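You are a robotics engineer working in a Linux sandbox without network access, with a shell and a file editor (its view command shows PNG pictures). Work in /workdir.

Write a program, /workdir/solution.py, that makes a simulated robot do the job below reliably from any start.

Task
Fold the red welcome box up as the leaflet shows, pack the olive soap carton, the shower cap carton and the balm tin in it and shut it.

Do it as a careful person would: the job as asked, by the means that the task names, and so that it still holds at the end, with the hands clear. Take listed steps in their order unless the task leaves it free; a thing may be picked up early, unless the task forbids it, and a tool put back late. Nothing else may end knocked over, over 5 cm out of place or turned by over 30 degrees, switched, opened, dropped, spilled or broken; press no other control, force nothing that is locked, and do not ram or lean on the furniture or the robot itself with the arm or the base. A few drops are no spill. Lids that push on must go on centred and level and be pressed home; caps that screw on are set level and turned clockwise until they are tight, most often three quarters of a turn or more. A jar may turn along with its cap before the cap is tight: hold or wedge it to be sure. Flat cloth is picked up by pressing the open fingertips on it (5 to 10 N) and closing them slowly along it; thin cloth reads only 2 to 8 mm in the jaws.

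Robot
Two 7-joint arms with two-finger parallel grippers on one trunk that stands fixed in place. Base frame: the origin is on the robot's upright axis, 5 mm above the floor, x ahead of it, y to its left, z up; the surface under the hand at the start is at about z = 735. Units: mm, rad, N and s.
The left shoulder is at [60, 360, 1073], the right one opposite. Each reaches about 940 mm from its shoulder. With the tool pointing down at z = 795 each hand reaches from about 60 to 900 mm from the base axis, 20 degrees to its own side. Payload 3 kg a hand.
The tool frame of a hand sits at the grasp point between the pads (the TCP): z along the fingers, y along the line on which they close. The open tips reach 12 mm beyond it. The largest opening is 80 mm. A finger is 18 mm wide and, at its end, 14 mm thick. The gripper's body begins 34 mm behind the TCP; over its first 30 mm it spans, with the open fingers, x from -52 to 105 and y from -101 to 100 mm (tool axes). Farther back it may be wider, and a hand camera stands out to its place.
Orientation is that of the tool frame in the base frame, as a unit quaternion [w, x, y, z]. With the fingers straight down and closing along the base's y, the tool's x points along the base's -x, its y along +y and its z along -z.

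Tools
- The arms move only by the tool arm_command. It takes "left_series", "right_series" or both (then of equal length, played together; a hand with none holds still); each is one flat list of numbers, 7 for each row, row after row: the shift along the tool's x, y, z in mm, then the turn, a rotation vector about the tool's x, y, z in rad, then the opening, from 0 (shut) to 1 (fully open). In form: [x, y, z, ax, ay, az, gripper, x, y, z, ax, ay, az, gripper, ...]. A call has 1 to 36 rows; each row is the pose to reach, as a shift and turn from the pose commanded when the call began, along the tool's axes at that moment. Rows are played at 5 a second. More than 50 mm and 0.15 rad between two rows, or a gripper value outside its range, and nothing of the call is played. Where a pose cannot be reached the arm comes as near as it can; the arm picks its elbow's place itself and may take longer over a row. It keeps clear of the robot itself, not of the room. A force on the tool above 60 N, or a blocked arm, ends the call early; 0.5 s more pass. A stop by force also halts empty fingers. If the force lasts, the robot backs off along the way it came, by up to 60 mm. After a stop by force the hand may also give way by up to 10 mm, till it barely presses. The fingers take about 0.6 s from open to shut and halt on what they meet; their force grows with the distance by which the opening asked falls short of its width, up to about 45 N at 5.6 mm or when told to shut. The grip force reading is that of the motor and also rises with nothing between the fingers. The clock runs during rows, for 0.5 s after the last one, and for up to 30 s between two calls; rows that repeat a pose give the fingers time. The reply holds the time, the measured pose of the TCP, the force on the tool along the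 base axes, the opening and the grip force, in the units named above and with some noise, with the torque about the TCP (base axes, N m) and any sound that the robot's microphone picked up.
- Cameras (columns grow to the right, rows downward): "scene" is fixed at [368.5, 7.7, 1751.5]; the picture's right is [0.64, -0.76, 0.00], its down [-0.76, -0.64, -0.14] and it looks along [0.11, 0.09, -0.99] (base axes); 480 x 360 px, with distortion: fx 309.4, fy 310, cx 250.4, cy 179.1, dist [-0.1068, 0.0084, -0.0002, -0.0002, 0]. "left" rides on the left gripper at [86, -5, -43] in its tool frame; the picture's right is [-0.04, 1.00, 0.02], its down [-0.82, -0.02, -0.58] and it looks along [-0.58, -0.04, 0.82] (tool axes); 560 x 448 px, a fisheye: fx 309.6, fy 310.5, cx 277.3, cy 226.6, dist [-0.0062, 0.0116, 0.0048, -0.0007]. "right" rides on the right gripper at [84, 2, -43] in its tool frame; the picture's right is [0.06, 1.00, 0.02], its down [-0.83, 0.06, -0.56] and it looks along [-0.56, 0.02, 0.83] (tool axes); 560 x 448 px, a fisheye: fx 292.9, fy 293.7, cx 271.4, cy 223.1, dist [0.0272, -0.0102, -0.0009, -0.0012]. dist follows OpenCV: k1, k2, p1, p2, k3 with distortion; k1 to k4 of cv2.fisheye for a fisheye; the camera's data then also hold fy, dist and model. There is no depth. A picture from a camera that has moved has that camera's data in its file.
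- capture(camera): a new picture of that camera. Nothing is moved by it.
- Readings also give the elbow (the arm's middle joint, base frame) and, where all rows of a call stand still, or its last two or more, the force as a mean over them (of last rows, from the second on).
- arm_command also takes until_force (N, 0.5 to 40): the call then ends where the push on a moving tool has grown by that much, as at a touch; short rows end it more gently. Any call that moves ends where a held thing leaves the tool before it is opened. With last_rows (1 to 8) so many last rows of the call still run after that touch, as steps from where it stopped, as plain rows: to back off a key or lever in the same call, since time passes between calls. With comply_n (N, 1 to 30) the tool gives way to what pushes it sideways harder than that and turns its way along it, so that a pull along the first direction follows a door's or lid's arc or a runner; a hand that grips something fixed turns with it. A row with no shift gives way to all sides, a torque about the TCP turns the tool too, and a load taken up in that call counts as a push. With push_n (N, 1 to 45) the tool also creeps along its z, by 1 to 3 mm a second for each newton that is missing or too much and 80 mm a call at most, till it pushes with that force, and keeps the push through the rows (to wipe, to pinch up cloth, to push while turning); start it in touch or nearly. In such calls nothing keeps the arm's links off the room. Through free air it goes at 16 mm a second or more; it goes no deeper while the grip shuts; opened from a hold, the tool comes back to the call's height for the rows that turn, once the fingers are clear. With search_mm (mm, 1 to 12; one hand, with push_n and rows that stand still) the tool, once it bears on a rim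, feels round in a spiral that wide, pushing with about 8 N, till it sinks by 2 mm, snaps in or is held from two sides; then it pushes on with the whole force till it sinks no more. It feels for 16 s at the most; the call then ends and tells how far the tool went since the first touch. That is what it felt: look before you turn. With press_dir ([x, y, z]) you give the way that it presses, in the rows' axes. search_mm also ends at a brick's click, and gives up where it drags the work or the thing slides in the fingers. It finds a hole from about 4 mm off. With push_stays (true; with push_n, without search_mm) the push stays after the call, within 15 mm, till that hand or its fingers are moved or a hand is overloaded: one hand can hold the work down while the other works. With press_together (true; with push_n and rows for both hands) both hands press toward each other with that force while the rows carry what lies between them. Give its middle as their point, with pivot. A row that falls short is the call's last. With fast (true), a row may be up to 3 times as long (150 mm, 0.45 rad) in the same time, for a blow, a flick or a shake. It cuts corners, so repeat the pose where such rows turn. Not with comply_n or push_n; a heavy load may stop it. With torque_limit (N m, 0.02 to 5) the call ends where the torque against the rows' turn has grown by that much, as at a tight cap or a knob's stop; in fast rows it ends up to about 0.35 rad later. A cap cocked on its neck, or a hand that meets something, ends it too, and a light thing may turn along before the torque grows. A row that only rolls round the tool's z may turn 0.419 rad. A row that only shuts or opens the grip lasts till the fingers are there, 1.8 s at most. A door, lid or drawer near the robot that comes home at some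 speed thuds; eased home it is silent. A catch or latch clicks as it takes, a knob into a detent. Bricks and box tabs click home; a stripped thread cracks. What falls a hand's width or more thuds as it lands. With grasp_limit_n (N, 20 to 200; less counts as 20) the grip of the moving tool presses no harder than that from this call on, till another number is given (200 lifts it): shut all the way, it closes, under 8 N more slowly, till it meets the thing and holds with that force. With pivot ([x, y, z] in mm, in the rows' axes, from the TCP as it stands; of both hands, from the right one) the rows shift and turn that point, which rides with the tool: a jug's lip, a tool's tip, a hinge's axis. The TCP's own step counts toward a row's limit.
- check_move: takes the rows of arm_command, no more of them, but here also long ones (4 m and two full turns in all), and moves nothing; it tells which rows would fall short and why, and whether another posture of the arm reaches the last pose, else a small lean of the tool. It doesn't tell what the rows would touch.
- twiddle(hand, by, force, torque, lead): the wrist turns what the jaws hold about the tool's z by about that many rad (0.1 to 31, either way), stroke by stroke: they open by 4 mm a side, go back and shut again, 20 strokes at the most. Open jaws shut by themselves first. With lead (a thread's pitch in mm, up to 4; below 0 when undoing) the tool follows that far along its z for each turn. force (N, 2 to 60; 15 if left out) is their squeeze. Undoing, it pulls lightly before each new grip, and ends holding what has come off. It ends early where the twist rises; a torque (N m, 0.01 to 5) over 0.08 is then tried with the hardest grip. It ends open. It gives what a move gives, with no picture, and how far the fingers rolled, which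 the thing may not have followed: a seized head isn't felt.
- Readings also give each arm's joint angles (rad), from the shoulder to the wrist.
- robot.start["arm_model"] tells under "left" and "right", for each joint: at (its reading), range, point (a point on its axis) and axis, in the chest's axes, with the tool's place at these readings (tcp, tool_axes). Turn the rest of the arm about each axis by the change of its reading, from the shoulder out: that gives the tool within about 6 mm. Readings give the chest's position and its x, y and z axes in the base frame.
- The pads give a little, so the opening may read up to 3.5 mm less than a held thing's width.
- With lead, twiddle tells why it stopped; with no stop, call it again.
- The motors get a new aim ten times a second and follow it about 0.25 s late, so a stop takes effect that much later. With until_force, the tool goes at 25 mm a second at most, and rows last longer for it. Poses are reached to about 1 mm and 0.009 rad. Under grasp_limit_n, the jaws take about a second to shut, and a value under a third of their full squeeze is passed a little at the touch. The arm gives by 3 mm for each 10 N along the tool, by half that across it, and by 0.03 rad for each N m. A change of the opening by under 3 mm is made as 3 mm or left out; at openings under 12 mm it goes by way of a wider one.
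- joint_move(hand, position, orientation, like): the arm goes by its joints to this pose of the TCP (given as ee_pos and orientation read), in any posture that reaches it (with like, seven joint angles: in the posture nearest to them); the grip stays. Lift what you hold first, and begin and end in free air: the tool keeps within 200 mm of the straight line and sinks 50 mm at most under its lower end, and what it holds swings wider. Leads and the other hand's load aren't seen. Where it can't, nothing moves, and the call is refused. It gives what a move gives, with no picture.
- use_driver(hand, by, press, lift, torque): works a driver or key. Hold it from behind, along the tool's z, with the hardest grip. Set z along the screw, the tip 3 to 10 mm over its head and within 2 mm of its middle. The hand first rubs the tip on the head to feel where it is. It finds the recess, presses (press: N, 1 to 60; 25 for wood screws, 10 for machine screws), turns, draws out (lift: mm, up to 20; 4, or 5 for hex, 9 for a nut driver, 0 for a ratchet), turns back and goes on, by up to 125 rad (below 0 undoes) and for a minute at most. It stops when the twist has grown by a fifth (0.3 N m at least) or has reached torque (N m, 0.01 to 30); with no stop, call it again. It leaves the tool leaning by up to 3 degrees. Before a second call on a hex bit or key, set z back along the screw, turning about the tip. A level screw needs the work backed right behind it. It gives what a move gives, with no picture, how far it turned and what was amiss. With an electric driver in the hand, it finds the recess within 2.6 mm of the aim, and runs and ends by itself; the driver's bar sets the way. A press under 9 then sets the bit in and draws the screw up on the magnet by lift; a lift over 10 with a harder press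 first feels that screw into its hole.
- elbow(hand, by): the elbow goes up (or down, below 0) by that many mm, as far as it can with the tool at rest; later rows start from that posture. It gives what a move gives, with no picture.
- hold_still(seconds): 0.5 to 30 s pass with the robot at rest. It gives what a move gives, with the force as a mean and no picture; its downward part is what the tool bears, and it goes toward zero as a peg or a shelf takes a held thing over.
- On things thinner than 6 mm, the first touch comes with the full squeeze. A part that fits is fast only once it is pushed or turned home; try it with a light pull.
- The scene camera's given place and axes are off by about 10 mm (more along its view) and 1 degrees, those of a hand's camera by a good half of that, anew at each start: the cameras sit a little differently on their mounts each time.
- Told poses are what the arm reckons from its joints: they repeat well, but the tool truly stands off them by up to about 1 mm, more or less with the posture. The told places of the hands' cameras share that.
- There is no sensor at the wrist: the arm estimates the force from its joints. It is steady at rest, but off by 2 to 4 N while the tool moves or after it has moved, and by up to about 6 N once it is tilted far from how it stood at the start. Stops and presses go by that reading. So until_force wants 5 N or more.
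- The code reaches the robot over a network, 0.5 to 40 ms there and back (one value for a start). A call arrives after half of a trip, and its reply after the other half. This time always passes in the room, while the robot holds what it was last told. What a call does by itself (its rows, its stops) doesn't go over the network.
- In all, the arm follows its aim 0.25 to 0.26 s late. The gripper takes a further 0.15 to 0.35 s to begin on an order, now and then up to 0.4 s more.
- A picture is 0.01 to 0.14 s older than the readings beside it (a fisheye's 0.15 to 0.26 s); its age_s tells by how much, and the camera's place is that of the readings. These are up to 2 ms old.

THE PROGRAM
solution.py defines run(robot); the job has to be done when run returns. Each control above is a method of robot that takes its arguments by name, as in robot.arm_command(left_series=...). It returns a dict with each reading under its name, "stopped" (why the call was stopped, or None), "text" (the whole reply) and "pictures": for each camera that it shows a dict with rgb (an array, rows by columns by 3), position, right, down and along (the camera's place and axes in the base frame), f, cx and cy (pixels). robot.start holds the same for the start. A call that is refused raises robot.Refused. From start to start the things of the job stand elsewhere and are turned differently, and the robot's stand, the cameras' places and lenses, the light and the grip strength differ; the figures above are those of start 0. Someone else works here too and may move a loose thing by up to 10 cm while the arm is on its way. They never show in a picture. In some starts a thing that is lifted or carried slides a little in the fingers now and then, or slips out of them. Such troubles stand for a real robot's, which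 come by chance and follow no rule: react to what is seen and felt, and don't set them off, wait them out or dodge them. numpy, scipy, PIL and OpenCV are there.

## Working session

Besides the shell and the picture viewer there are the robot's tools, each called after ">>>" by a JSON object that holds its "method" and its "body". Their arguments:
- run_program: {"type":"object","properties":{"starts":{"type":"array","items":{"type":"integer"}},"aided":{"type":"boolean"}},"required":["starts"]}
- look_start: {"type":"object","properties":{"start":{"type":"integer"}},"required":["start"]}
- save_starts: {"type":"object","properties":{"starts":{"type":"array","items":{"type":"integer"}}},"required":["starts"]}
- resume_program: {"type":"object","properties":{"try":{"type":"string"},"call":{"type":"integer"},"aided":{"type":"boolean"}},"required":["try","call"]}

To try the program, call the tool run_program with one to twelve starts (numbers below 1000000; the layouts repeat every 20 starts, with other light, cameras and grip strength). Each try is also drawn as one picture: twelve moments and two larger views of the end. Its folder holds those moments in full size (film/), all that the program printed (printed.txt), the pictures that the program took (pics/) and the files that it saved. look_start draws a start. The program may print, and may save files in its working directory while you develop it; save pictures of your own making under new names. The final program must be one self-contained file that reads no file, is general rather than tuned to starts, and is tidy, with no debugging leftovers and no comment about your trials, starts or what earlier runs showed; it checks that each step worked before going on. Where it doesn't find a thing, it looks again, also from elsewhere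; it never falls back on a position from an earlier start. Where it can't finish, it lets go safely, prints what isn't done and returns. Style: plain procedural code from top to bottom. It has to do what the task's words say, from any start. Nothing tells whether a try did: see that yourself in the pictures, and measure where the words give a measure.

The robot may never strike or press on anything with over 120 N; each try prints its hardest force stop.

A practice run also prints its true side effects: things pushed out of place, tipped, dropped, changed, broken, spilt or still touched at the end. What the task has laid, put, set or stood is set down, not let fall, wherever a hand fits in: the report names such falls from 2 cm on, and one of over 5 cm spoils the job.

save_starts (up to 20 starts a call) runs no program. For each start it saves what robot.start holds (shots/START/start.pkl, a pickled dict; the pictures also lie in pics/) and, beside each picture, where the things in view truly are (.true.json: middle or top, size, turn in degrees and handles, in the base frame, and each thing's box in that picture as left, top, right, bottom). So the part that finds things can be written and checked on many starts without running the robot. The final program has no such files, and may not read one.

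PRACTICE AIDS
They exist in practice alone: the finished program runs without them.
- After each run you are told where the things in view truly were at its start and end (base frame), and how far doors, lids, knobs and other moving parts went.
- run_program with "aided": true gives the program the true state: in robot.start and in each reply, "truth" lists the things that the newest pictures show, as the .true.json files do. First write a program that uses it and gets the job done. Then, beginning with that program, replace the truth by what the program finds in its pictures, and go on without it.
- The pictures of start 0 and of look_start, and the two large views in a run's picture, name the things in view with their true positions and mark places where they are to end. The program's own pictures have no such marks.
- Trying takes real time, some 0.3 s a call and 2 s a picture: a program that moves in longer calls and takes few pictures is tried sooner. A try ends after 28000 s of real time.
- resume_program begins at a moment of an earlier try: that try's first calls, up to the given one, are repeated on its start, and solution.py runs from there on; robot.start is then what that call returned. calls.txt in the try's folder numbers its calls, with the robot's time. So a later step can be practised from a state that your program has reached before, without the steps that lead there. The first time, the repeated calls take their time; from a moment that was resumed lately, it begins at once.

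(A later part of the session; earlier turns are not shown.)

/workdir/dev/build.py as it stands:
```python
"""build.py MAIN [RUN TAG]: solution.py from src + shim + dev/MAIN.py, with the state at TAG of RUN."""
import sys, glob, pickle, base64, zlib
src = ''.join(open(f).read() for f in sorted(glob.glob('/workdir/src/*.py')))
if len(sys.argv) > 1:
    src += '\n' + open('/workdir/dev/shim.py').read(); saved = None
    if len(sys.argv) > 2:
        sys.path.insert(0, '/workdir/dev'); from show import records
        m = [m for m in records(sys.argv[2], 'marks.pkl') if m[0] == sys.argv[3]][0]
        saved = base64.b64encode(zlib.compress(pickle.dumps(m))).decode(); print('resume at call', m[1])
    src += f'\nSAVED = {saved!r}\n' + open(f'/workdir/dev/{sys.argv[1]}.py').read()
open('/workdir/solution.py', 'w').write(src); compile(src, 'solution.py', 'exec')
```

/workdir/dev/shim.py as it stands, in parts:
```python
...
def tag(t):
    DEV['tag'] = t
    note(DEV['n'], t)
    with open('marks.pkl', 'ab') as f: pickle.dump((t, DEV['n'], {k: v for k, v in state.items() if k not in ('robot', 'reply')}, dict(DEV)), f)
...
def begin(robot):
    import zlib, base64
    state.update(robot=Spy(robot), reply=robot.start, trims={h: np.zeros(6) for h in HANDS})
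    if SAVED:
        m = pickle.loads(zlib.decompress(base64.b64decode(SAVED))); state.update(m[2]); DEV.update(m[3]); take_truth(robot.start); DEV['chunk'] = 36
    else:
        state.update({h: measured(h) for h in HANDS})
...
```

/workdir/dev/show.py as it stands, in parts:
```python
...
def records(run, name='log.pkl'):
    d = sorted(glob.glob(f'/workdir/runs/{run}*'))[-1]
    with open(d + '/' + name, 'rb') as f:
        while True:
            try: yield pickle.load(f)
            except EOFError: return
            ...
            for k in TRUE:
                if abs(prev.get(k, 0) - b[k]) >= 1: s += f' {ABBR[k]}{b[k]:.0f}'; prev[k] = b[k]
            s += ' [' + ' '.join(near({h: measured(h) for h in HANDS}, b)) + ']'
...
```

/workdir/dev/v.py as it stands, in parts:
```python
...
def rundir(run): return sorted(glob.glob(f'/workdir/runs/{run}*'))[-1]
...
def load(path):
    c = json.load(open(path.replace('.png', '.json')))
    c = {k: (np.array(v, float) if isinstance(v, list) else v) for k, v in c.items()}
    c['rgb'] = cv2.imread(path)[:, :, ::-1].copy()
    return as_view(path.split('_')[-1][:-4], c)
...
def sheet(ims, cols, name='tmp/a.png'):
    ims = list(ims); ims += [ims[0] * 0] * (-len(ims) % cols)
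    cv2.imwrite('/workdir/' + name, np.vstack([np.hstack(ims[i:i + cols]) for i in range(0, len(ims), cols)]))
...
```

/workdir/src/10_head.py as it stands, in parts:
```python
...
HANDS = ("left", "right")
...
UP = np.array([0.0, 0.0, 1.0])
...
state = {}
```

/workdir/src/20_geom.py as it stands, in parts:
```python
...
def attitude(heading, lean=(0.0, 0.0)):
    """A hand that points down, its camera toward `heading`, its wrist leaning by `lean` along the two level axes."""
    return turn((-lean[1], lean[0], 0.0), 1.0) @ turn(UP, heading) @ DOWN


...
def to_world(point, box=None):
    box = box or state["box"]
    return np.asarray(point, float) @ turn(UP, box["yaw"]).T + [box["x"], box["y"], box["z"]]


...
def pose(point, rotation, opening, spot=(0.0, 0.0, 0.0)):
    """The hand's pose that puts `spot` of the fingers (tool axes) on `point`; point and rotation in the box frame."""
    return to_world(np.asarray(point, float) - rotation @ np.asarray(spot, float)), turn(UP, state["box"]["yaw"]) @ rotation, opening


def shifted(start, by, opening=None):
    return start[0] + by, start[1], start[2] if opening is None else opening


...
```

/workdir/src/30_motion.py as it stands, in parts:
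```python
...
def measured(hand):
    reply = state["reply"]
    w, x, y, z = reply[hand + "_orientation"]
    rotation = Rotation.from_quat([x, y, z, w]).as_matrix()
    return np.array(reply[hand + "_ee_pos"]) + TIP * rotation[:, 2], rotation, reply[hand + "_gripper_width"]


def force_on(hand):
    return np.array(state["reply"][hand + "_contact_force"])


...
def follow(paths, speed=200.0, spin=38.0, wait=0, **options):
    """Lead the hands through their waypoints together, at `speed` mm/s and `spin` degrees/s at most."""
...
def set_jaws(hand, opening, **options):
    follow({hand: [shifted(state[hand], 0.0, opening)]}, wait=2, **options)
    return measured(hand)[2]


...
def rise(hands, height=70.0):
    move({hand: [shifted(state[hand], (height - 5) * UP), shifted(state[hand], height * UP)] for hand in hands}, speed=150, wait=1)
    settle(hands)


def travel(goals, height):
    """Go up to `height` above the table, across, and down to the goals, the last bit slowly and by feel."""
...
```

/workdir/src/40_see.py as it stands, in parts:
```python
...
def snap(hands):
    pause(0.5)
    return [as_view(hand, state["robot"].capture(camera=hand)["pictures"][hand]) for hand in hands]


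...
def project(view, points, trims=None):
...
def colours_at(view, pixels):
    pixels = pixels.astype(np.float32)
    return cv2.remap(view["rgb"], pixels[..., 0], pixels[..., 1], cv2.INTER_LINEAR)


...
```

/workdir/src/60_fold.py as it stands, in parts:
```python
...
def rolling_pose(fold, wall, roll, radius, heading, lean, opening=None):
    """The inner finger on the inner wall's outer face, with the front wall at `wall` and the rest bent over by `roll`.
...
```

```bash
cd /workdir && cat > dev/x1.py <<'E'
def run(robot):
    begin(robot); state.update({h: measured(h) for h in HANDS}); tag('x')
    follow({'right': [shifted(state['right'], -3 * UP, 11)]}, wait=2)
    for k in range(9):
        follow({'right': [shifted(state['right'], -3 * UP, 11)]}, speed=10, wait=1)
        if force_on('right')[2] > 25: break
    set_jaws('right', 0)
    set_jaws('right', 30)
    rise(['right'])
E
python3 dev/build.py x1 026 roll
```

```text
resume at call 161
```

>>> {"method": "resume_program", "body": {"try": "026_start18", "call": 174, "aided": true}}

```text
start 18: the program ran to its end; ended at 324 s after 11 calls; force stops 0; side effects: none; picture: runs/027_start18/film.png
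truly, at the start (base frame, mm): red welcome box middle [567.0, 247.0, 741.0], turned 164.0 degrees; olive soap carton middle [529.0, -200.0, 753.0], turned 131.0 degrees; red welcome box inside top [567.0, 245.0, 742.0], turned 164.0 degrees; shower cap carton middle [634.0, -197.0, 752.0], turned -31.0 degrees; balm tin middle [459.0, -164.0, 751.0], turned 43.0 degrees; red welcome box front wall middle [593.0, 336.0, 741.0], turned to -0.0 degrees (shut 90.0, open 0.0); red welcome box wall top middle [601.0, 363.0, 741.0], turned to -0.0 degrees (shut 90.0, open 0.0); red welcome box right side middle [460.0, 278.0, 741.0], turned to -0.0 degrees (shut 90.0, open 0.0); red welcome box right front ear middle [485.0, 367.0, 741.0], turned to -0.0 degrees (shut 90.0, open 0.0); red welcome box inner wall middle [609.0, 391.0, 741.0], turned to -0.0 degrees (shut 90.0, open 0.0); toiletries tray middle [549.0, -189.0, 745.0], turned 72.0 degrees; red welcome box back wall middle [542.0, 158.0, 741.0], turned to -0.0 degrees (shut 90.0, open 0.0); fire extinguisher middle [804.0, -422.0, 908.0], turned -177.0 degrees; red welcome box right back ear middle [434.0, 190.0, 741.0], turned to 0.0 degrees (shut 90.0, open 0.0); red welcome box left side middle [675.0, 216.0, 741.0], turned to -0.0 degrees (shut 90.0, open 0.0); red welcome box left front ear middle [701.0, 305.0, 741.0], turned to -0.0 degrees (shut 90.0, open 0.0)
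truly, at the end (base frame, mm): red welcome box middle [562.0, 124.0, 741.0], turned 25.0 degrees; olive soap carton middle [529.0, -200.0, 753.0], turned 131.0 degrees; red welcome box inside top [562.0, 126.0, 742.0], turned 25.0 degrees; shower cap carton middle [634.0, -197.0, 752.0], turned -31.0 degrees; balm tin middle [459.0, -164.0, 751.0], turned 43.0 degrees; red welcome box wall top middle [589.0, 67.0, 793.0], turned to 69.7 degrees (shut 90.0, open 0.0); red welcome box inner wall middle [587.0, 70.0, 769.0], turned to 108.6 degrees (shut 90.0, open 0.0); red welcome box front wall middle [590.0, 64.0, 766.0], turned to 89.8 degrees (shut 90.0, open 0.0); red welcome box right front ear middle [642.0, 91.0, 767.0], turned to 89.6 degrees (shut 90.0, open 0.0); red welcome box left front ear middle [536.0, 42.0, 767.0], turned to 89.6 degrees (shut 90.0, open 0.0); red welcome box right side middle [641.0, 161.0, 766.0], turned to 88.3 degrees (shut 90.0, open 0.0); red welcome box right back ear middle [588.0, 208.0, 767.0], turned to 86.6 degrees (shut 90.0, open 0.0); red welcome box left side middle [483.0, 88.0, 766.0], turned to 88.3 degrees (shut 90.0, open 0.0); red welcome box left back ear middle [481.0, 159.0, 767.0], turned to 86.0 degrees (shut 90.0, open 0.0); red welcome box back wall middle [523.0, 208.0, 741.0], turned to -0.0 degrees (shut 90.0, open 0.0); red welcome box right lid wing middle [577.0, 332.0, 741.0], turned to 0.5 degrees (shut 90.0, open 0.0)
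truly, parts that move: red welcome box front wall turns from 90 (shut) to 0 (open) degrees: -0 at the start, -0 to 90.5 on the way, 89.8 at the end; red welcome box wall top turns from 90 (shut) to 0 (open) degrees: -0 at the start, -0 to 98.4 on the way, 69.7 at the end; red welcome box right side turns from 90 (shut) to 0 (open) degrees: -0 at the start, -0 to 91.6 on the way, 88.3 at the end; red welcome box right front ear turns from 90 (shut) to 0 (open) degrees: -0 at the start, -1.2 to 153.1 on the way, 89.6 at the end; red welcome box inner wall turns from 90 (shut) to 0 (open) degrees: -0 at the start, -0 to 109.9 on the way, 108.6 at the end; red welcome box back wall turns from 90 (shut) to 0 (open) degrees: -0 at the start, -0.3 to 0.2 on the way, -0 at the end; red welcome box right back ear turns from 90 (shut) to 0 (open) degrees: 0 at the start, -1.2 to 154.8 on the way, 86.6 at the end; red welcome box left side turns from 90 (shut) to 0 (open) degrees: -0 at the start, -0 to 91.9 on the way, 88.3 at the end
```

```bash
cd /workdir && python3 dev/show.py 027
```

```text
== x
162 t310 R(28.8,-59.6,16.5)F(0,0,2)w9.3 box(1,3,0,0) S+88 S-88 FE+90 FE-90 BE+87 BE-86 FW90 WT70 IW110 [R.body~WT:5 R.body~IW:7 R.cam~FE-:8 R.cam~IW:5]
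163 t311 R(29.3,-59.4,16.0)F(0,0,4)w10.9 box(1,2,0,0) IW108 [R.body~WT:5 R.body~IW:6 R.cam~S-:7 R.cam~FE-:7 R.cam~FW:7 R.cam~WT:3 R.cam~IW:5]
164 t312 R(29.6,-59.5,14.7)F(0,0,7) [R.body~FE+:7 R.body~FW:7 R.body~WT:3 R.cam~S-:6 R.cam~FE-:6 R.cam~FW:5 R.cam~WT:1 R.cam~IW:3]
165 t313 R(29.7,-59.6,11.8)F(-1,0,6) [R.body~FE+:5 R.body~WT:0 R.body~IW:2 R.cam~S-:4 R.cam~FE-:3 R.cam~FW:3 R.cam~WT:-1 R.cam~IW:0]
166 t315 R(30.3,-59.5,11.0)F(-2,-1,11) [R.body~FE+:4 R.body~FW:3 R.body~WT:-0 R.body~IW:1 R.cam~S-:3 R.cam~FE-:2 R.cam~FW:2 R.cam~WT:-2 R.cam~IW:-1]
167 t316 R(30.8,-59.4,11.0)F(-4,0,16) box(2,2,0,0) [R.body~FE+:4 R.body~FW:3 R.body~WT:-0 R.body~IW:1 R.cam~S-:3 R.cam~FE-:2 R.cam~FW:2 R.cam~WT:-2 R.cam~IW:-1]
168 t317 R(30.9,-59.4,11.0)F(-6,-1,22) [R.body~FE+:4 R.body~FW:3 R.body~WT:-0 R.body~IW:1 R.cam~S-:3 R.cam~FE-:2 R.cam~FW:1 R.cam~WT:-2 R.cam~IW:-1]
169 t318 R(32.1,-59.3,10.9)F(-6,-1,26) box(3,2,0,0) [R.body~FE+:4 R.body~FW:3 R.body~WT:-1 R.body~IW:1 R.cam~S-:3 R.cam~FE-:2 R.cam~FW:1 R.cam~WT:-3 R.cam~IW:-1]
170 t320 R(32.8,-59.6,10.7)F(-3,-2,25)w9.0 box(4,3,0,0) WT72 [R.body~FE+:4 R.body~FW:3 R.body~WT:-1 R.cam~S-:3 R.cam~FE-:1 R.cam~FW:1 R.cam~WT:-3 R.cam~IW:-1]
171 t322 R(32.7,-59.7,10.9)F(-1,1,2)w30.0 WT70 [R.body~FE+:4 R.body~FW:3 R.body~WT:-1 R.body~IW:1 R.cam~S-:3 R.cam~FE-:2 R.cam~FW:1 R.cam~WT:-3 R.cam~IW:-1]
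172 t324 R(29.7,-60.2,65.7)F(-1,-1,0) [L.f-~R.body:29]
```

```bash
cd /workdir && python3 - <<'E'
import sys; sys.path.insert(0,'dev')
from show import records
for run,ns in (('026',(172,173,174,175)),('027',(162,163,164,170,171,172))):
  for r in records(run):
    if r['n'] in ns:
        T={t['name']:t for t in r['truth']}
        print(run,r['n'],[k for k in r if not k.startswith(('left','right','chest')) and k not in ('truth','box','kw','tag','n','call','text','t','stopped')],[l for l in r['text'].split('\n') if not l.startswith(('left','right','chest'))],[T['red welcome box '+n]['now'] for n in ('front wall','wall top','inner wall')], r['right_gripper_width'], r['right_gripper_force'])
E
```

```text
026 172 [] ['t: 304.9'] [90.1, 97.5, 60.0] 19.3 7.9
026 173 [] ['t: 306.8'] [89.0, 83.8, 81.5] 15.4 36.1
026 174 [] ['t: 307.9'] [90.1, 70.5, 109.6] 9.2 64.5
026 175 [] ['t: 310.1'] [87.1, 68.2, 76.1] 40.0 0.4
027 162 [] ['t: 309.6'] [90.0, 70.1, 109.9] 9.3 13.2
027 163 [] ['t: 311.2'] [89.8, 69.7, 108.0] 10.9 2.1
027 164 [] ['t: 312.3'] [89.8, 69.7, 108.0] 10.9 2.3
027 170 [] ['t: 319.8'] [90.0, 71.8, 108.5] 9.0 65.6
027 171 [] ['t: 322.0'] [89.8, 69.7, 108.6] 30.0 0.1
027 172 [] ['t: 323.5'] [89.8, 69.7, 108.6] 30.0 0.0
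```

```bash
cd /workdir && ls runs/027*/film; python3 -c "
import cv2
im=cv2.imread('runs/027_start18/film.png'); print(im.shape); cv2.imwrite('tmp/a.png', im[600:])"
```

```text
00_156s.png
01_165s.png
02_186s.png
03_197s.png
04_209s.png
05_221s.png
06_248s.png
07_261s.png
08_276s.png
09_291s.png
10_324s.png
11_324s.png
(1000, 1280, 3)
```

View /workdir/tmp/a.png

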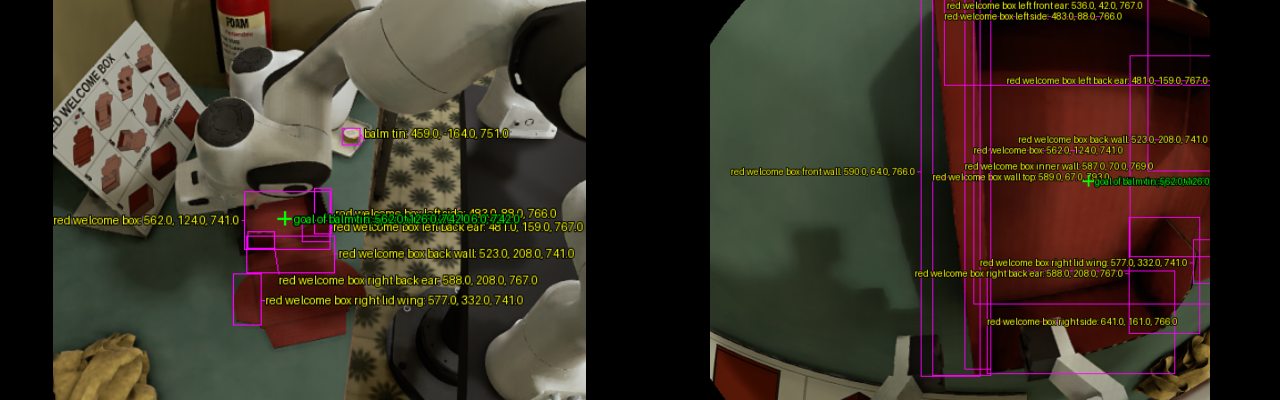

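```bash
cd /workdir && ls runs/020*/pics | grep png | tr '\n' ' '; cat > dev/t2.py <<'E'
exec(open('/workdir/dev/v.py').read())
m=[m for m in records('020','marks.pkl') if m[0]=='sides'][0]; state.update(m[2])
fs=sorted(glob.glob(rundir('020')+'/pics/*.png')); ims=[]
for f in fs[-4:-2]:
    v=load(f); U,V=np.meshgrid(np.arange(-100,100,0.25),np.arange(-20,-190,-0.25))
    P=to_world(np.stack([U,V,0*U+3],-1)); ims.append(np.clip(colours_at(v,project(v,P))[:,:,::-1]*1.8,0,255).astype(np.uint8))
sheet(ims,2)
E
python3 dev/t2.py
```

```text
000_left.png 000_right.png 000_scene.png 003_left.png 004_right.png 008_right.png 009_left.png 013_right.png 014_left.png 017_right.png 018_left.png 036_left.png 037_right.png 056_left.png 057_right.png 070_left.png 071_right.png 095_left.png 096_right.png 
```

View /workdir/tmp/a.png

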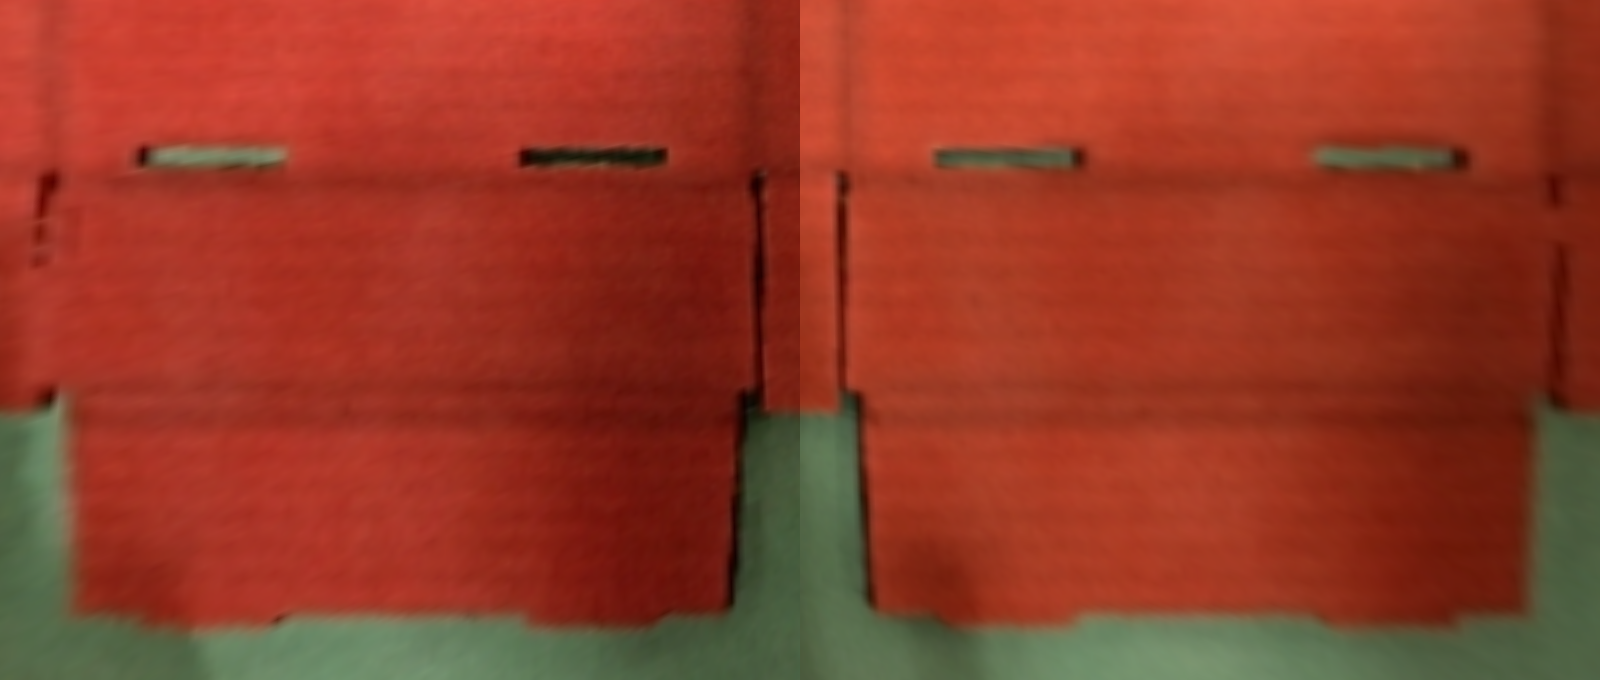

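```bash
cd /workdir && python3 - <<'E'
import sys; sys.path.insert(0,'dev')
from show import records
for r in records('027'):
        T={t['name']:t for t in r['truth']}
        print(r['n'],[T['red welcome box '+n]['now'] for n in ('front wall','wall top','inner wall')], r['right_gripper_width'], r['right_contact_force'], r['right_wrist_torque'])
print(T['red welcome box inner wall']); print(T['red welcome box wall top']); print(T['red welcome box'])
print(list(r))
E
grep -il "click\|sound\|heard" runs/*/* 2>/dev/null | grep -v png | head; tail -12 runs/027*/calls.txt
```

```text
162 [90.0, 70.1, 109.9] 9.3 [0.0, 0.1, 1.5] [-0.09, -0.06, -0.12]
163 [89.8, 69.7, 108.0] 10.9 [-0.2, -0.1, 3.7] [-0.02, -0.06, -0.17]
164 [89.8, 69.7, 108.0] 10.9 [0.1, -0.2, 6.8] [0.21, -0.06, -0.12]
165 [89.8, 69.7, 108.0] 11.1 [-0.8, -0.2, 6.1] [0.18, -0.14, -0.07]
166 [89.8, 69.7, 107.9] 11.2 [-1.9, -1.6, 10.8] [0.0, -0.12, -0.04]
167 [89.8, 69.8, 107.9] 11.1 [-3.7, -1.2, 16.3] [-0.06, -0.08, -0.05]
168 [89.8, 69.9, 107.8] 11.2 [-4.9, -2.9, 21.6] [-0.05, -0.08, -0.04]
169 [89.8, 69.9, 107.8] 11.2 [-5.2, -4.0, 26.4] [-0.05, -0.08, 0.0]
170 [90.0, 71.8, 108.5] 9.0 [-1.9, -3.0, 25.2] [-0.06, -0.06, 0.06]
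171 [89.8, 69.7, 108.6] 30.0 [-1.2, 0.3, 1.8] [-0.01, -0.11, 0.04]
172 [89.8, 69.7, 108.6] 30.0 [-0.3, -1.3, -0.4] [0.2, 0.02, -0.14]
{'name': 'red welcome box inner wall', 'centre': [587.0, 70.0, 769.0], 'handles': [[587.0, 71.0, 752.0]], 'moves': 'turns', 'axis': [-0.91, -0.42, 0.0], 'pivot': [588.0, 70.0, 794.0], 'now': 108.6, 'shut_open': [90.0, 0.0]}
{'name': 'red welcome box wall top', 'centre': [589.0, 67.0, 793.0], 'moves': 'turns', 'axis': [-0.91, -0.42, 0.0], 'pivot': [590.0, 64.0, 792.0], 'now': 69.7, 'shut_open': [90.0, 0.0]}
{'name': 'red welcome box', 'centre': [562.0, 124.0, 741.0], 'size': [173.0, 133.0, 3.0], 'yaw': 25.0, 'tilt': 0, 'foot_top_z': [739.0, 742.0]}
['stopped', 'text', 't', 'left_ee_pos', 'left_orientation', 'left_contact_force', 'left_wrist_torque', 'left_gripper_width', 'left_gripper_force', 'left_joint angles', 'left_elbow', 'right_ee_pos', 'right_orientation', 'right_contact_force', 'right_wrist_torque', 'right_gripper_width', 'right_gripper_force', 'right_joint angles', 'right_elbow', "right joints allow a turn about the tool's z of", 'chest position', 'chest axes', 'truth', 'call', 'n', 'tag', 'kw', 'box']
174 307.9 s arm_command
175 309.6 s arm_command
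176 311.2 s arm_command
177 312.3 s arm_command
178 313.4 s arm_command
179 314.6 s arm_command
180 315.7 s arm_command
181 316.8 s arm_command
182 318.0 s arm_command
183 319.8 s arm_command
184 322.0 s arm_command
185 323.5 s arm_command
```

```bash
cd /workdir && cat > dev/x1.py <<'E'
def run(robot):
    begin(robot); state.update({h: measured(h) for h in HANDS}); tag('x')
    for k in range(9):
        follow({'right': [shifted(state['right'], -4 * UP)]}, speed=10, wait=1)
        if force_on('right')[2] > 46: break
    set_jaws('right', 10)
    set_jaws('right', 0)
    set_jaws('right', 30)
    rise(['right'])
    travel({'right': pose((-150, -140, 150), attitude(180), 70)}, 150)
    travel({'left': pose((45, -25, 60), attitude(90, (0, 10)), 70)}, 100)
    snap(['left'])
E
python3 dev/build.py x1 026 roll
```

```text
resume at call 161
```

>>> {"method": "resume_program", "body": {"try": "027_start18", "call": 184, "aided": true}}

```text
start 18: the program ran to its end; ended at 340 s after 12 calls; force stops 0; side effects: none; picture: runs/028_start18/film.png
truly, at the start (base frame, mm): red welcome box middle [567.0, 247.0, 741.0], turned 164.0 degrees; olive soap carton middle [529.0, -200.0, 753.0], turned 131.0 degrees; red welcome box inside top [567.0, 245.0, 742.0], turned 164.0 degrees; shower cap carton middle [634.0, -197.0, 752.0], turned -31.0 degrees; balm tin middle [459.0, -164.0, 751.0], turned 43.0 degrees; red welcome box front wall middle [593.0, 336.0, 741.0], turned to -0.0 degrees (shut 90.0, open 0.0); red welcome box wall top middle [601.0, 363.0, 741.0], turned to -0.0 degrees (shut 90.0, open 0.0); red welcome box right side middle [460.0, 278.0, 741.0], turned to -0.0 degrees (shut 90.0, open 0.0); red welcome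 box right front ear middle [485.0, 367.0, 741.0], turned to -0.0 degrees (shut 90.0, open 0.0); red welcome box inner wall middle [609.0, 391.0, 741.0], turned to -0.0 degrees (shut 90.0, open 0.0); toiletries tray middle [549.0, -189.0, 745.0], turned 72.0 degrees; red welcome box back wall middle [542.0, 158.0, 741.0], turned to -0.0 degrees (shut 90.0, open 0.0); fire extinguisher middle [804.0, -422.0, 908.0], turned -177.0 degrees; red welcome box right back ear middle [434.0, 190.0, 741.0], turned to 0.0 degrees (shut 90.0, open 0.0); red welcome box left side middle [675.0, 216.0, 741.0], turned to -0.0 degrees (shut 90.0, open 0.0); red welcome box left front ear middle [701.0, 305.0, 741.0], turned to -0.0 degrees (shut 90.0, open 0.0)
truly, at the end (base frame, mm): red welcome box middle [562.0, 124.0, 741.0], turned 25.0 degrees; olive soap carton middle [529.0, -200.0, 753.0], turned 131.0 degrees; red welcome box inside top [561.0, 126.0, 742.0], turned 25.0 degrees; shower cap carton middle [634.0, -197.0, 752.0], turned -31.0 degrees; balm tin middle [459.0, -164.0, 751.0], turned 43.0 degrees; red welcome box wall top middle [588.0, 66.0, 792.0], turned to 80.7 degrees (shut 90.0, open 0.0); red welcome box right front ear middle [641.0, 91.0, 767.0], turned to 89.6 degrees (shut 90.0, open 0.0); red welcome box right side middle [641.0, 161.0, 766.0], turned to 88.8 degrees (shut 90.0, open 0.0); red welcome box inner wall middle [587.0, 70.0, 768.0], turned to 98.4 degrees (shut 90.0, open 0.0); red welcome box front wall middle [590.0, 63.0, 766.0], turned to 89.5 degrees (shut 90.0, open 0.0); red welcome box right back ear middle [588.0, 208.0, 767.0], turned to 86.6 degrees (shut 90.0, open 0.0); red welcome box left front ear middle [536.0, 42.0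, 767.0], turned to 89.6 degrees (shut 90.0, open 0.0); red welcome box left side middle [483.0, 88.0, 766.0], turned to 88.8 degrees (shut 90.0, open 0.0); red welcome box left back ear middle [481.0, 159.0, 767.0], turned to 86.0 degrees (shut 90.0, open 0.0); red welcome box back wall middle [523.0, 208.0, 741.0], turned to -0.0 degrees (shut 90.0, open 0.0); toiletries tray middle [549.0, -189.0, 745.0], turned 72.0 degrees
truly, parts that move: red welcome box front wall turns from 90 (shut) to 0 (open) degrees: -0 at the start, -0 to 90.1 on the way, 89.5 at the end; red welcome box wall top turns from 90 (shut) to 0 (open) degrees: -0 at the start, -0 to 80.7 on the way, 80.7 at the end; red welcome box right side turns from 90 (shut) to 0 (open) degrees: -0 at the start, -0 to 88.8 on the way, 88.8 at the end; red welcome box right front ear turns from 90 (shut) to 0 (open) degrees: -0 at the start, -0 to 89.9 on the way, 89.6 at the end; red welcome box inner wall turns from 90 (shut) to 0 (open) degrees: -0 at the start, -0 to 109.9 on the way, 98.4 at the end; red welcome box back wall turns from 90 (shut) to 0 (open) degrees: -0 at the start, -0.4 to -0 on the way, -0 at the end; red welcome box right back ear turns from 90 (shut) to 0 (open) degrees: 0 at the start, 0 to 86.9 on the way, 86.6 at the end; red welcome box left side turns from 90 (shut) to 0 (open) degrees: -0 at the start, -0 to 88.8 on the way, 88.8 at the end
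```

```bash
cd /workdir && sed -i "s/s += ' \[' + ' '.join(near(\(.*\))) + '\]'/s += ' [' + ' '.join(near(\1)) + ']' if os.environ.get('G') else ''/" dev/show.py && python3 dev/show.py 028; ls runs/028*/pics
```

```text
== x
162 t323 R(33.9,-58.9,11.0)F(-5,-2,32)w30.0 box(5,3,0,0) S+88 S-88 FE+90 BE+87 BE-86 FW90 WT70 IW108
163 t324 R(33.9,-58.8,11.0)F(-8,-3,40)
164 t325 R(34.5,-58.5,11.0)F(-11,-4,47)
165 t327 R(34.5,-58.3,11.0)F(-11,-2,46)w10.7 box(5,4,0,0)
166 t329 R(35.1,-58.5,10.7)F(-6,-2,43)w9.2 box(6,4,0,0) WT75 IW106
167 t331 R(36.6,-58.9,10.5)F(0,-1,0)w30.1 box(7,4,0,0) WT77 IW102
168 t333 R(29.6,-60.1,53.8)F(0,0,-2) box(3,3,0,0) WT81 IW98 | heard: click, click
169 t335 R(-149.8,-139.7,151.7)F(0,0,1)w70.0
170 t337 L(45.0,-24.9,79.7)F(0,-1,0)w69.8
171 t339 L(45.2,-25.1,60.3)F(0,2,2)
172 t340
239_left.json
239_left.png
```

```bash
cd /workdir && cat > dev/x1.py <<'E'
def run(robot):
    begin(robot); state.update({h: measured(h) for h in HANDS}); tag('x')
    state['right'] = rolling_pose(state['fold'], 90, 180, 33, 180, 0)
    set_jaws('right', 13)
    follow({'right': [shifted(state['right'], -12 * UP)]}, speed=20, wait=1)
    set_jaws('right', 0, grasp_limit_n=20)
    for k in range(9):
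        follow({'right': [shifted(state['right'], -4 * UP)]}, speed=10, wait=1)
        if force_on('right')[2] > 46: break
    set_jaws('right', 14)
    follow({'right': [shifted(state['right'], 5 * UP)]}, speed=10, wait=2)
    rise(['right'])
E
python3 dev/build.py x1 026 roll; sed -i "s/s += f' {ABBR\[k\]}{b\[k\]:.0f}'/s += f' {ABBR[k]}{b[k]:.0f}'/" dev/show.py
```

```text
resume at call 161
```

>>> {"method": "resume_program", "body": {"try": "026_start18", "call": 174, "aided": true}}

```text
start 18: the program ran to its end; ended at 326 s after 13 calls; force stops 0; side effects: none; picture: runs/029_start18/film.png
truly, at the start (base frame, mm): red welcome box middle [567.0, 247.0, 741.0], turned 164.0 degrees; olive soap carton middle [529.0, -200.0, 753.0], turned 131.0 degrees; red welcome box inside top [567.0, 245.0, 742.0], turned 164.0 degrees; shower cap carton middle [634.0, -197.0, 752.0], turned -31.0 degrees; balm tin middle [459.0, -164.0, 751.0], turned 43.0 degrees; red welcome box front wall middle [593.0, 336.0, 741.0], turned to -0.0 degrees (shut 90.0, open 0.0); red welcome box wall top middle [601.0, 363.0, 741.0], turned to -0.0 degrees (shut 90.0, open 0.0); red welcome box right side middle [460.0, 278.0, 741.0], turned to -0.0 degrees (shut 90.0, open 0.0); red welcome box right front ear middle [485.0, 367.0, 741.0], turned to -0.0 degrees (shut 90.0, open 0.0); red welcome box inner wall middle [609.0, 391.0, 741.0], turned to -0.0 degrees (shut 90.0, open 0.0); toiletries tray middle [549.0, -189.0, 745.0], turned 72.0 degrees; red welcome box back wall middle [542.0, 158.0, 741.0], turned to -0.0 degrees (shut 90.0, open 0.0); fire extinguisher middle [804.0, -422.0, 908.0], turned -177.0 degrees; red welcome box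 right back ear middle [434.0, 190.0, 741.0], turned to 0.0 degrees (shut 90.0, open 0.0); red welcome box left side middle [675.0, 216.0, 741.0], turned to -0.0 degrees (shut 90.0, open 0.0); red welcome box left front ear middle [701.0, 305.0, 741.0], turned to -0.0 degrees (shut 90.0, open 0.0)
truly, at the end (base frame, mm): red welcome box middle [558.0, 122.0, 741.0], turned 25.0 degrees; olive soap carton middle [529.0, -200.0, 753.0], turned 131.0 degrees; red welcome box inside top [557.0, 124.0, 742.0], turned 25.0 degrees; balm tin middle [459.0, -164.0, 751.0], turned 43.0 degrees; red welcome box wall top middle [584.0, 65.0, 792.0], turned to 90.7 degrees (shut 90.0, open 0.0); red welcome box right front ear middle [637.0, 89.0, 766.0], turned to 89.6 degrees (shut 90.0, open 0.0); red welcome box front wall middle [586.0, 62.0, 766.0], turned to 89.4 degrees (shut 90.0, open 0.0); red welcome box inner wall middle [583.0, 68.0, 766.0], turned to 88.5 degrees (shut 90.0, open 0.0); red welcome box right side middle [637.0, 159.0, 766.0], turned to 89.4 degrees (shut 90.0, open 0.0); red welcome box left front ear middle [532.0, 41.0, 766.0], turned to 89.6 degrees (shut 90.0, open 0.0); red welcome box right back ear middle [584.0, 206.0, 766.0], turned to 86.7 degrees (shut 90.0, open 0.0); red welcome box left side middle [479.0, 86.0, 766.0], turned to 89.4 degrees (shut 90.0, open 0.0); red welcome box left back ear middle [478.0, 157.0, 766.0], turned to 86.0 degrees (shut 90.0, open 0.0); red welcome box back wall middle [519.0, 206.0, 741.0], turned to -0.0 degrees (shut 90.0, open 0.0); red welcome box right lid wing middle [573.0, 330.0, 741.0], turned to 0.5 degrees (shut 90.0, open 0.0); red welcome box lid middle [483.0, 285.0, 741.0], turned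 to 0.0 degrees (shut 90.0, open 0.0)
truly, parts that move: red welcome box front wall turns from 90 (shut) to 0 (open) degrees: -0 at the start, -0 to 90.5 on the way, 89.4 at the end; red welcome box wall top turns from 90 (shut) to 0 (open) degrees: -0 at the start, -0 to 90.7 on the way, 90.7 at the end; red welcome box right side turns from 90 (shut) to 0 (open) degrees: -0 at the start, -0 to 89.4 on the way, 89.4 at the end; red welcome box right front ear turns from 90 (shut) to 0 (open) degrees: -0 at the start, -0 to 90.1 on the way, 89.6 at the end; red welcome box inner wall turns from 90 (shut) to 0 (open) degrees: -0 at the start, -0 to 109.6 on the way, 88.5 at the end; red welcome box back wall turns from 90 (shut) to 0 (open) degrees: -0 at the start, -0.2 to -0 on the way, -0 at the end; red welcome box right back ear turns from 90 (shut) to 0 (open) degrees: 0 at the start, 0 to 86.9 on the way, 86.7 at the end; red welcome box left side turns from 90 (shut) to 0 (open) degrees: -0 at the start, -0 to 89.4 on the way, 89.4 at the end
```

```bash
cd /workdir && python3 dev/show.py 029
```

```text
== x
162 t310 R(31.7,-59.9,29.0)F(-1,1,1)w13.7 box(1,1,0,0) S+88 S-88 FE+90 BE+87 BE-86 FW89 WT74 IW98
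163 t311 R(32.4,-59.0,19.7)F(-1,-1,20) box(2,1,0,0) IW99
164 t313 R(31.4,-60.3,15.1)F(2,0,14)w9.3 box(1,2,0,0) IW106
165 t314 R(31.6,-60.2,14.4)F(-4,-2,20) WT80 IW100 | heard: click, click
166 t315 R(31.7,-60.1,14.2)F(-4,-1,25)
167 t316 R(32.3,-59.9,11.6)F(-5,-2,28)
168 t317 R(32.9,-60.0,9.9)F(-7,-2,32) WT81 IW99
169 t318 R(33.2,-60.1,8.8)F(-9,-3,38) box(2,3,0,0) S+89 S-89 WT90 IW91
170 t319 R(34.2,-59.5,8.7)F(-11,-3,44) box(3,3,0,0)
171 t320 R(34.7,-59.4,8.7)F(-13,-2,51)
172 t323 R(35.9,-60.2,8.9)F(-1,0,1)w14.4 box(4,3,0,0) IW89
173 t324 R(36.2,-59.0,8.7)F(-1,-3,39) box(5,3,0,0) FW90
174 t326 R(29.0,-60.2,54.9)F(1,1,0) box(-1,3,0,0) FW89
```

```bash
cd /workdir && cat > dev/t2.py <<'E'
exec(open('/workdir/dev/v.py').read())
best=[]
for run in ('014','015','016','017','018','019','020'):
    d=rundir(run); st=int(d.split('start')[-1])%20
    T={t['name']:t for c in ['scene','left','right'] for t in json.load(open(f'shots/{st}/pics/000_{c}.true.json'))['things']}
    if 'box leaflet' not in T: continue
    L=T['box leaflet']
    for f in glob.glob(d+'/pics/*t.png'):
        v=load(f); p=project(v,np.array(L['centre'])+np.array([[0,0,0]])); best.append((np.hypot(*(p[0]-[280,224])),f))
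print(sorted(best)[:4])
E
python3 dev/t2.py; python3 -c "
import cv2
im=cv2.imread('runs/029_start18/film/11_326s.png'); print(im.shape); cv2.imwrite('tmp/a.png', cv2.resize(im[10:290,0:230],None,fx=3,fy=3,interpolation=cv2.INTER_CUBIC))"
```

```text
[(np.float64(199.80868369809204), '/workdir/runs/019_start37/pics/000_left.png'), (np.float64(201.36307144760713), '/workdir/runs/015_start17/pics/000_left.png'), (np.float64(201.36307144760713), '/workdir/runs/016_start17/pics/000_left.png'), (np.float64(201.36307144760713), '/workdir/runs/017_start17/pics/000_left.png')]
(400, 640, 3)
```

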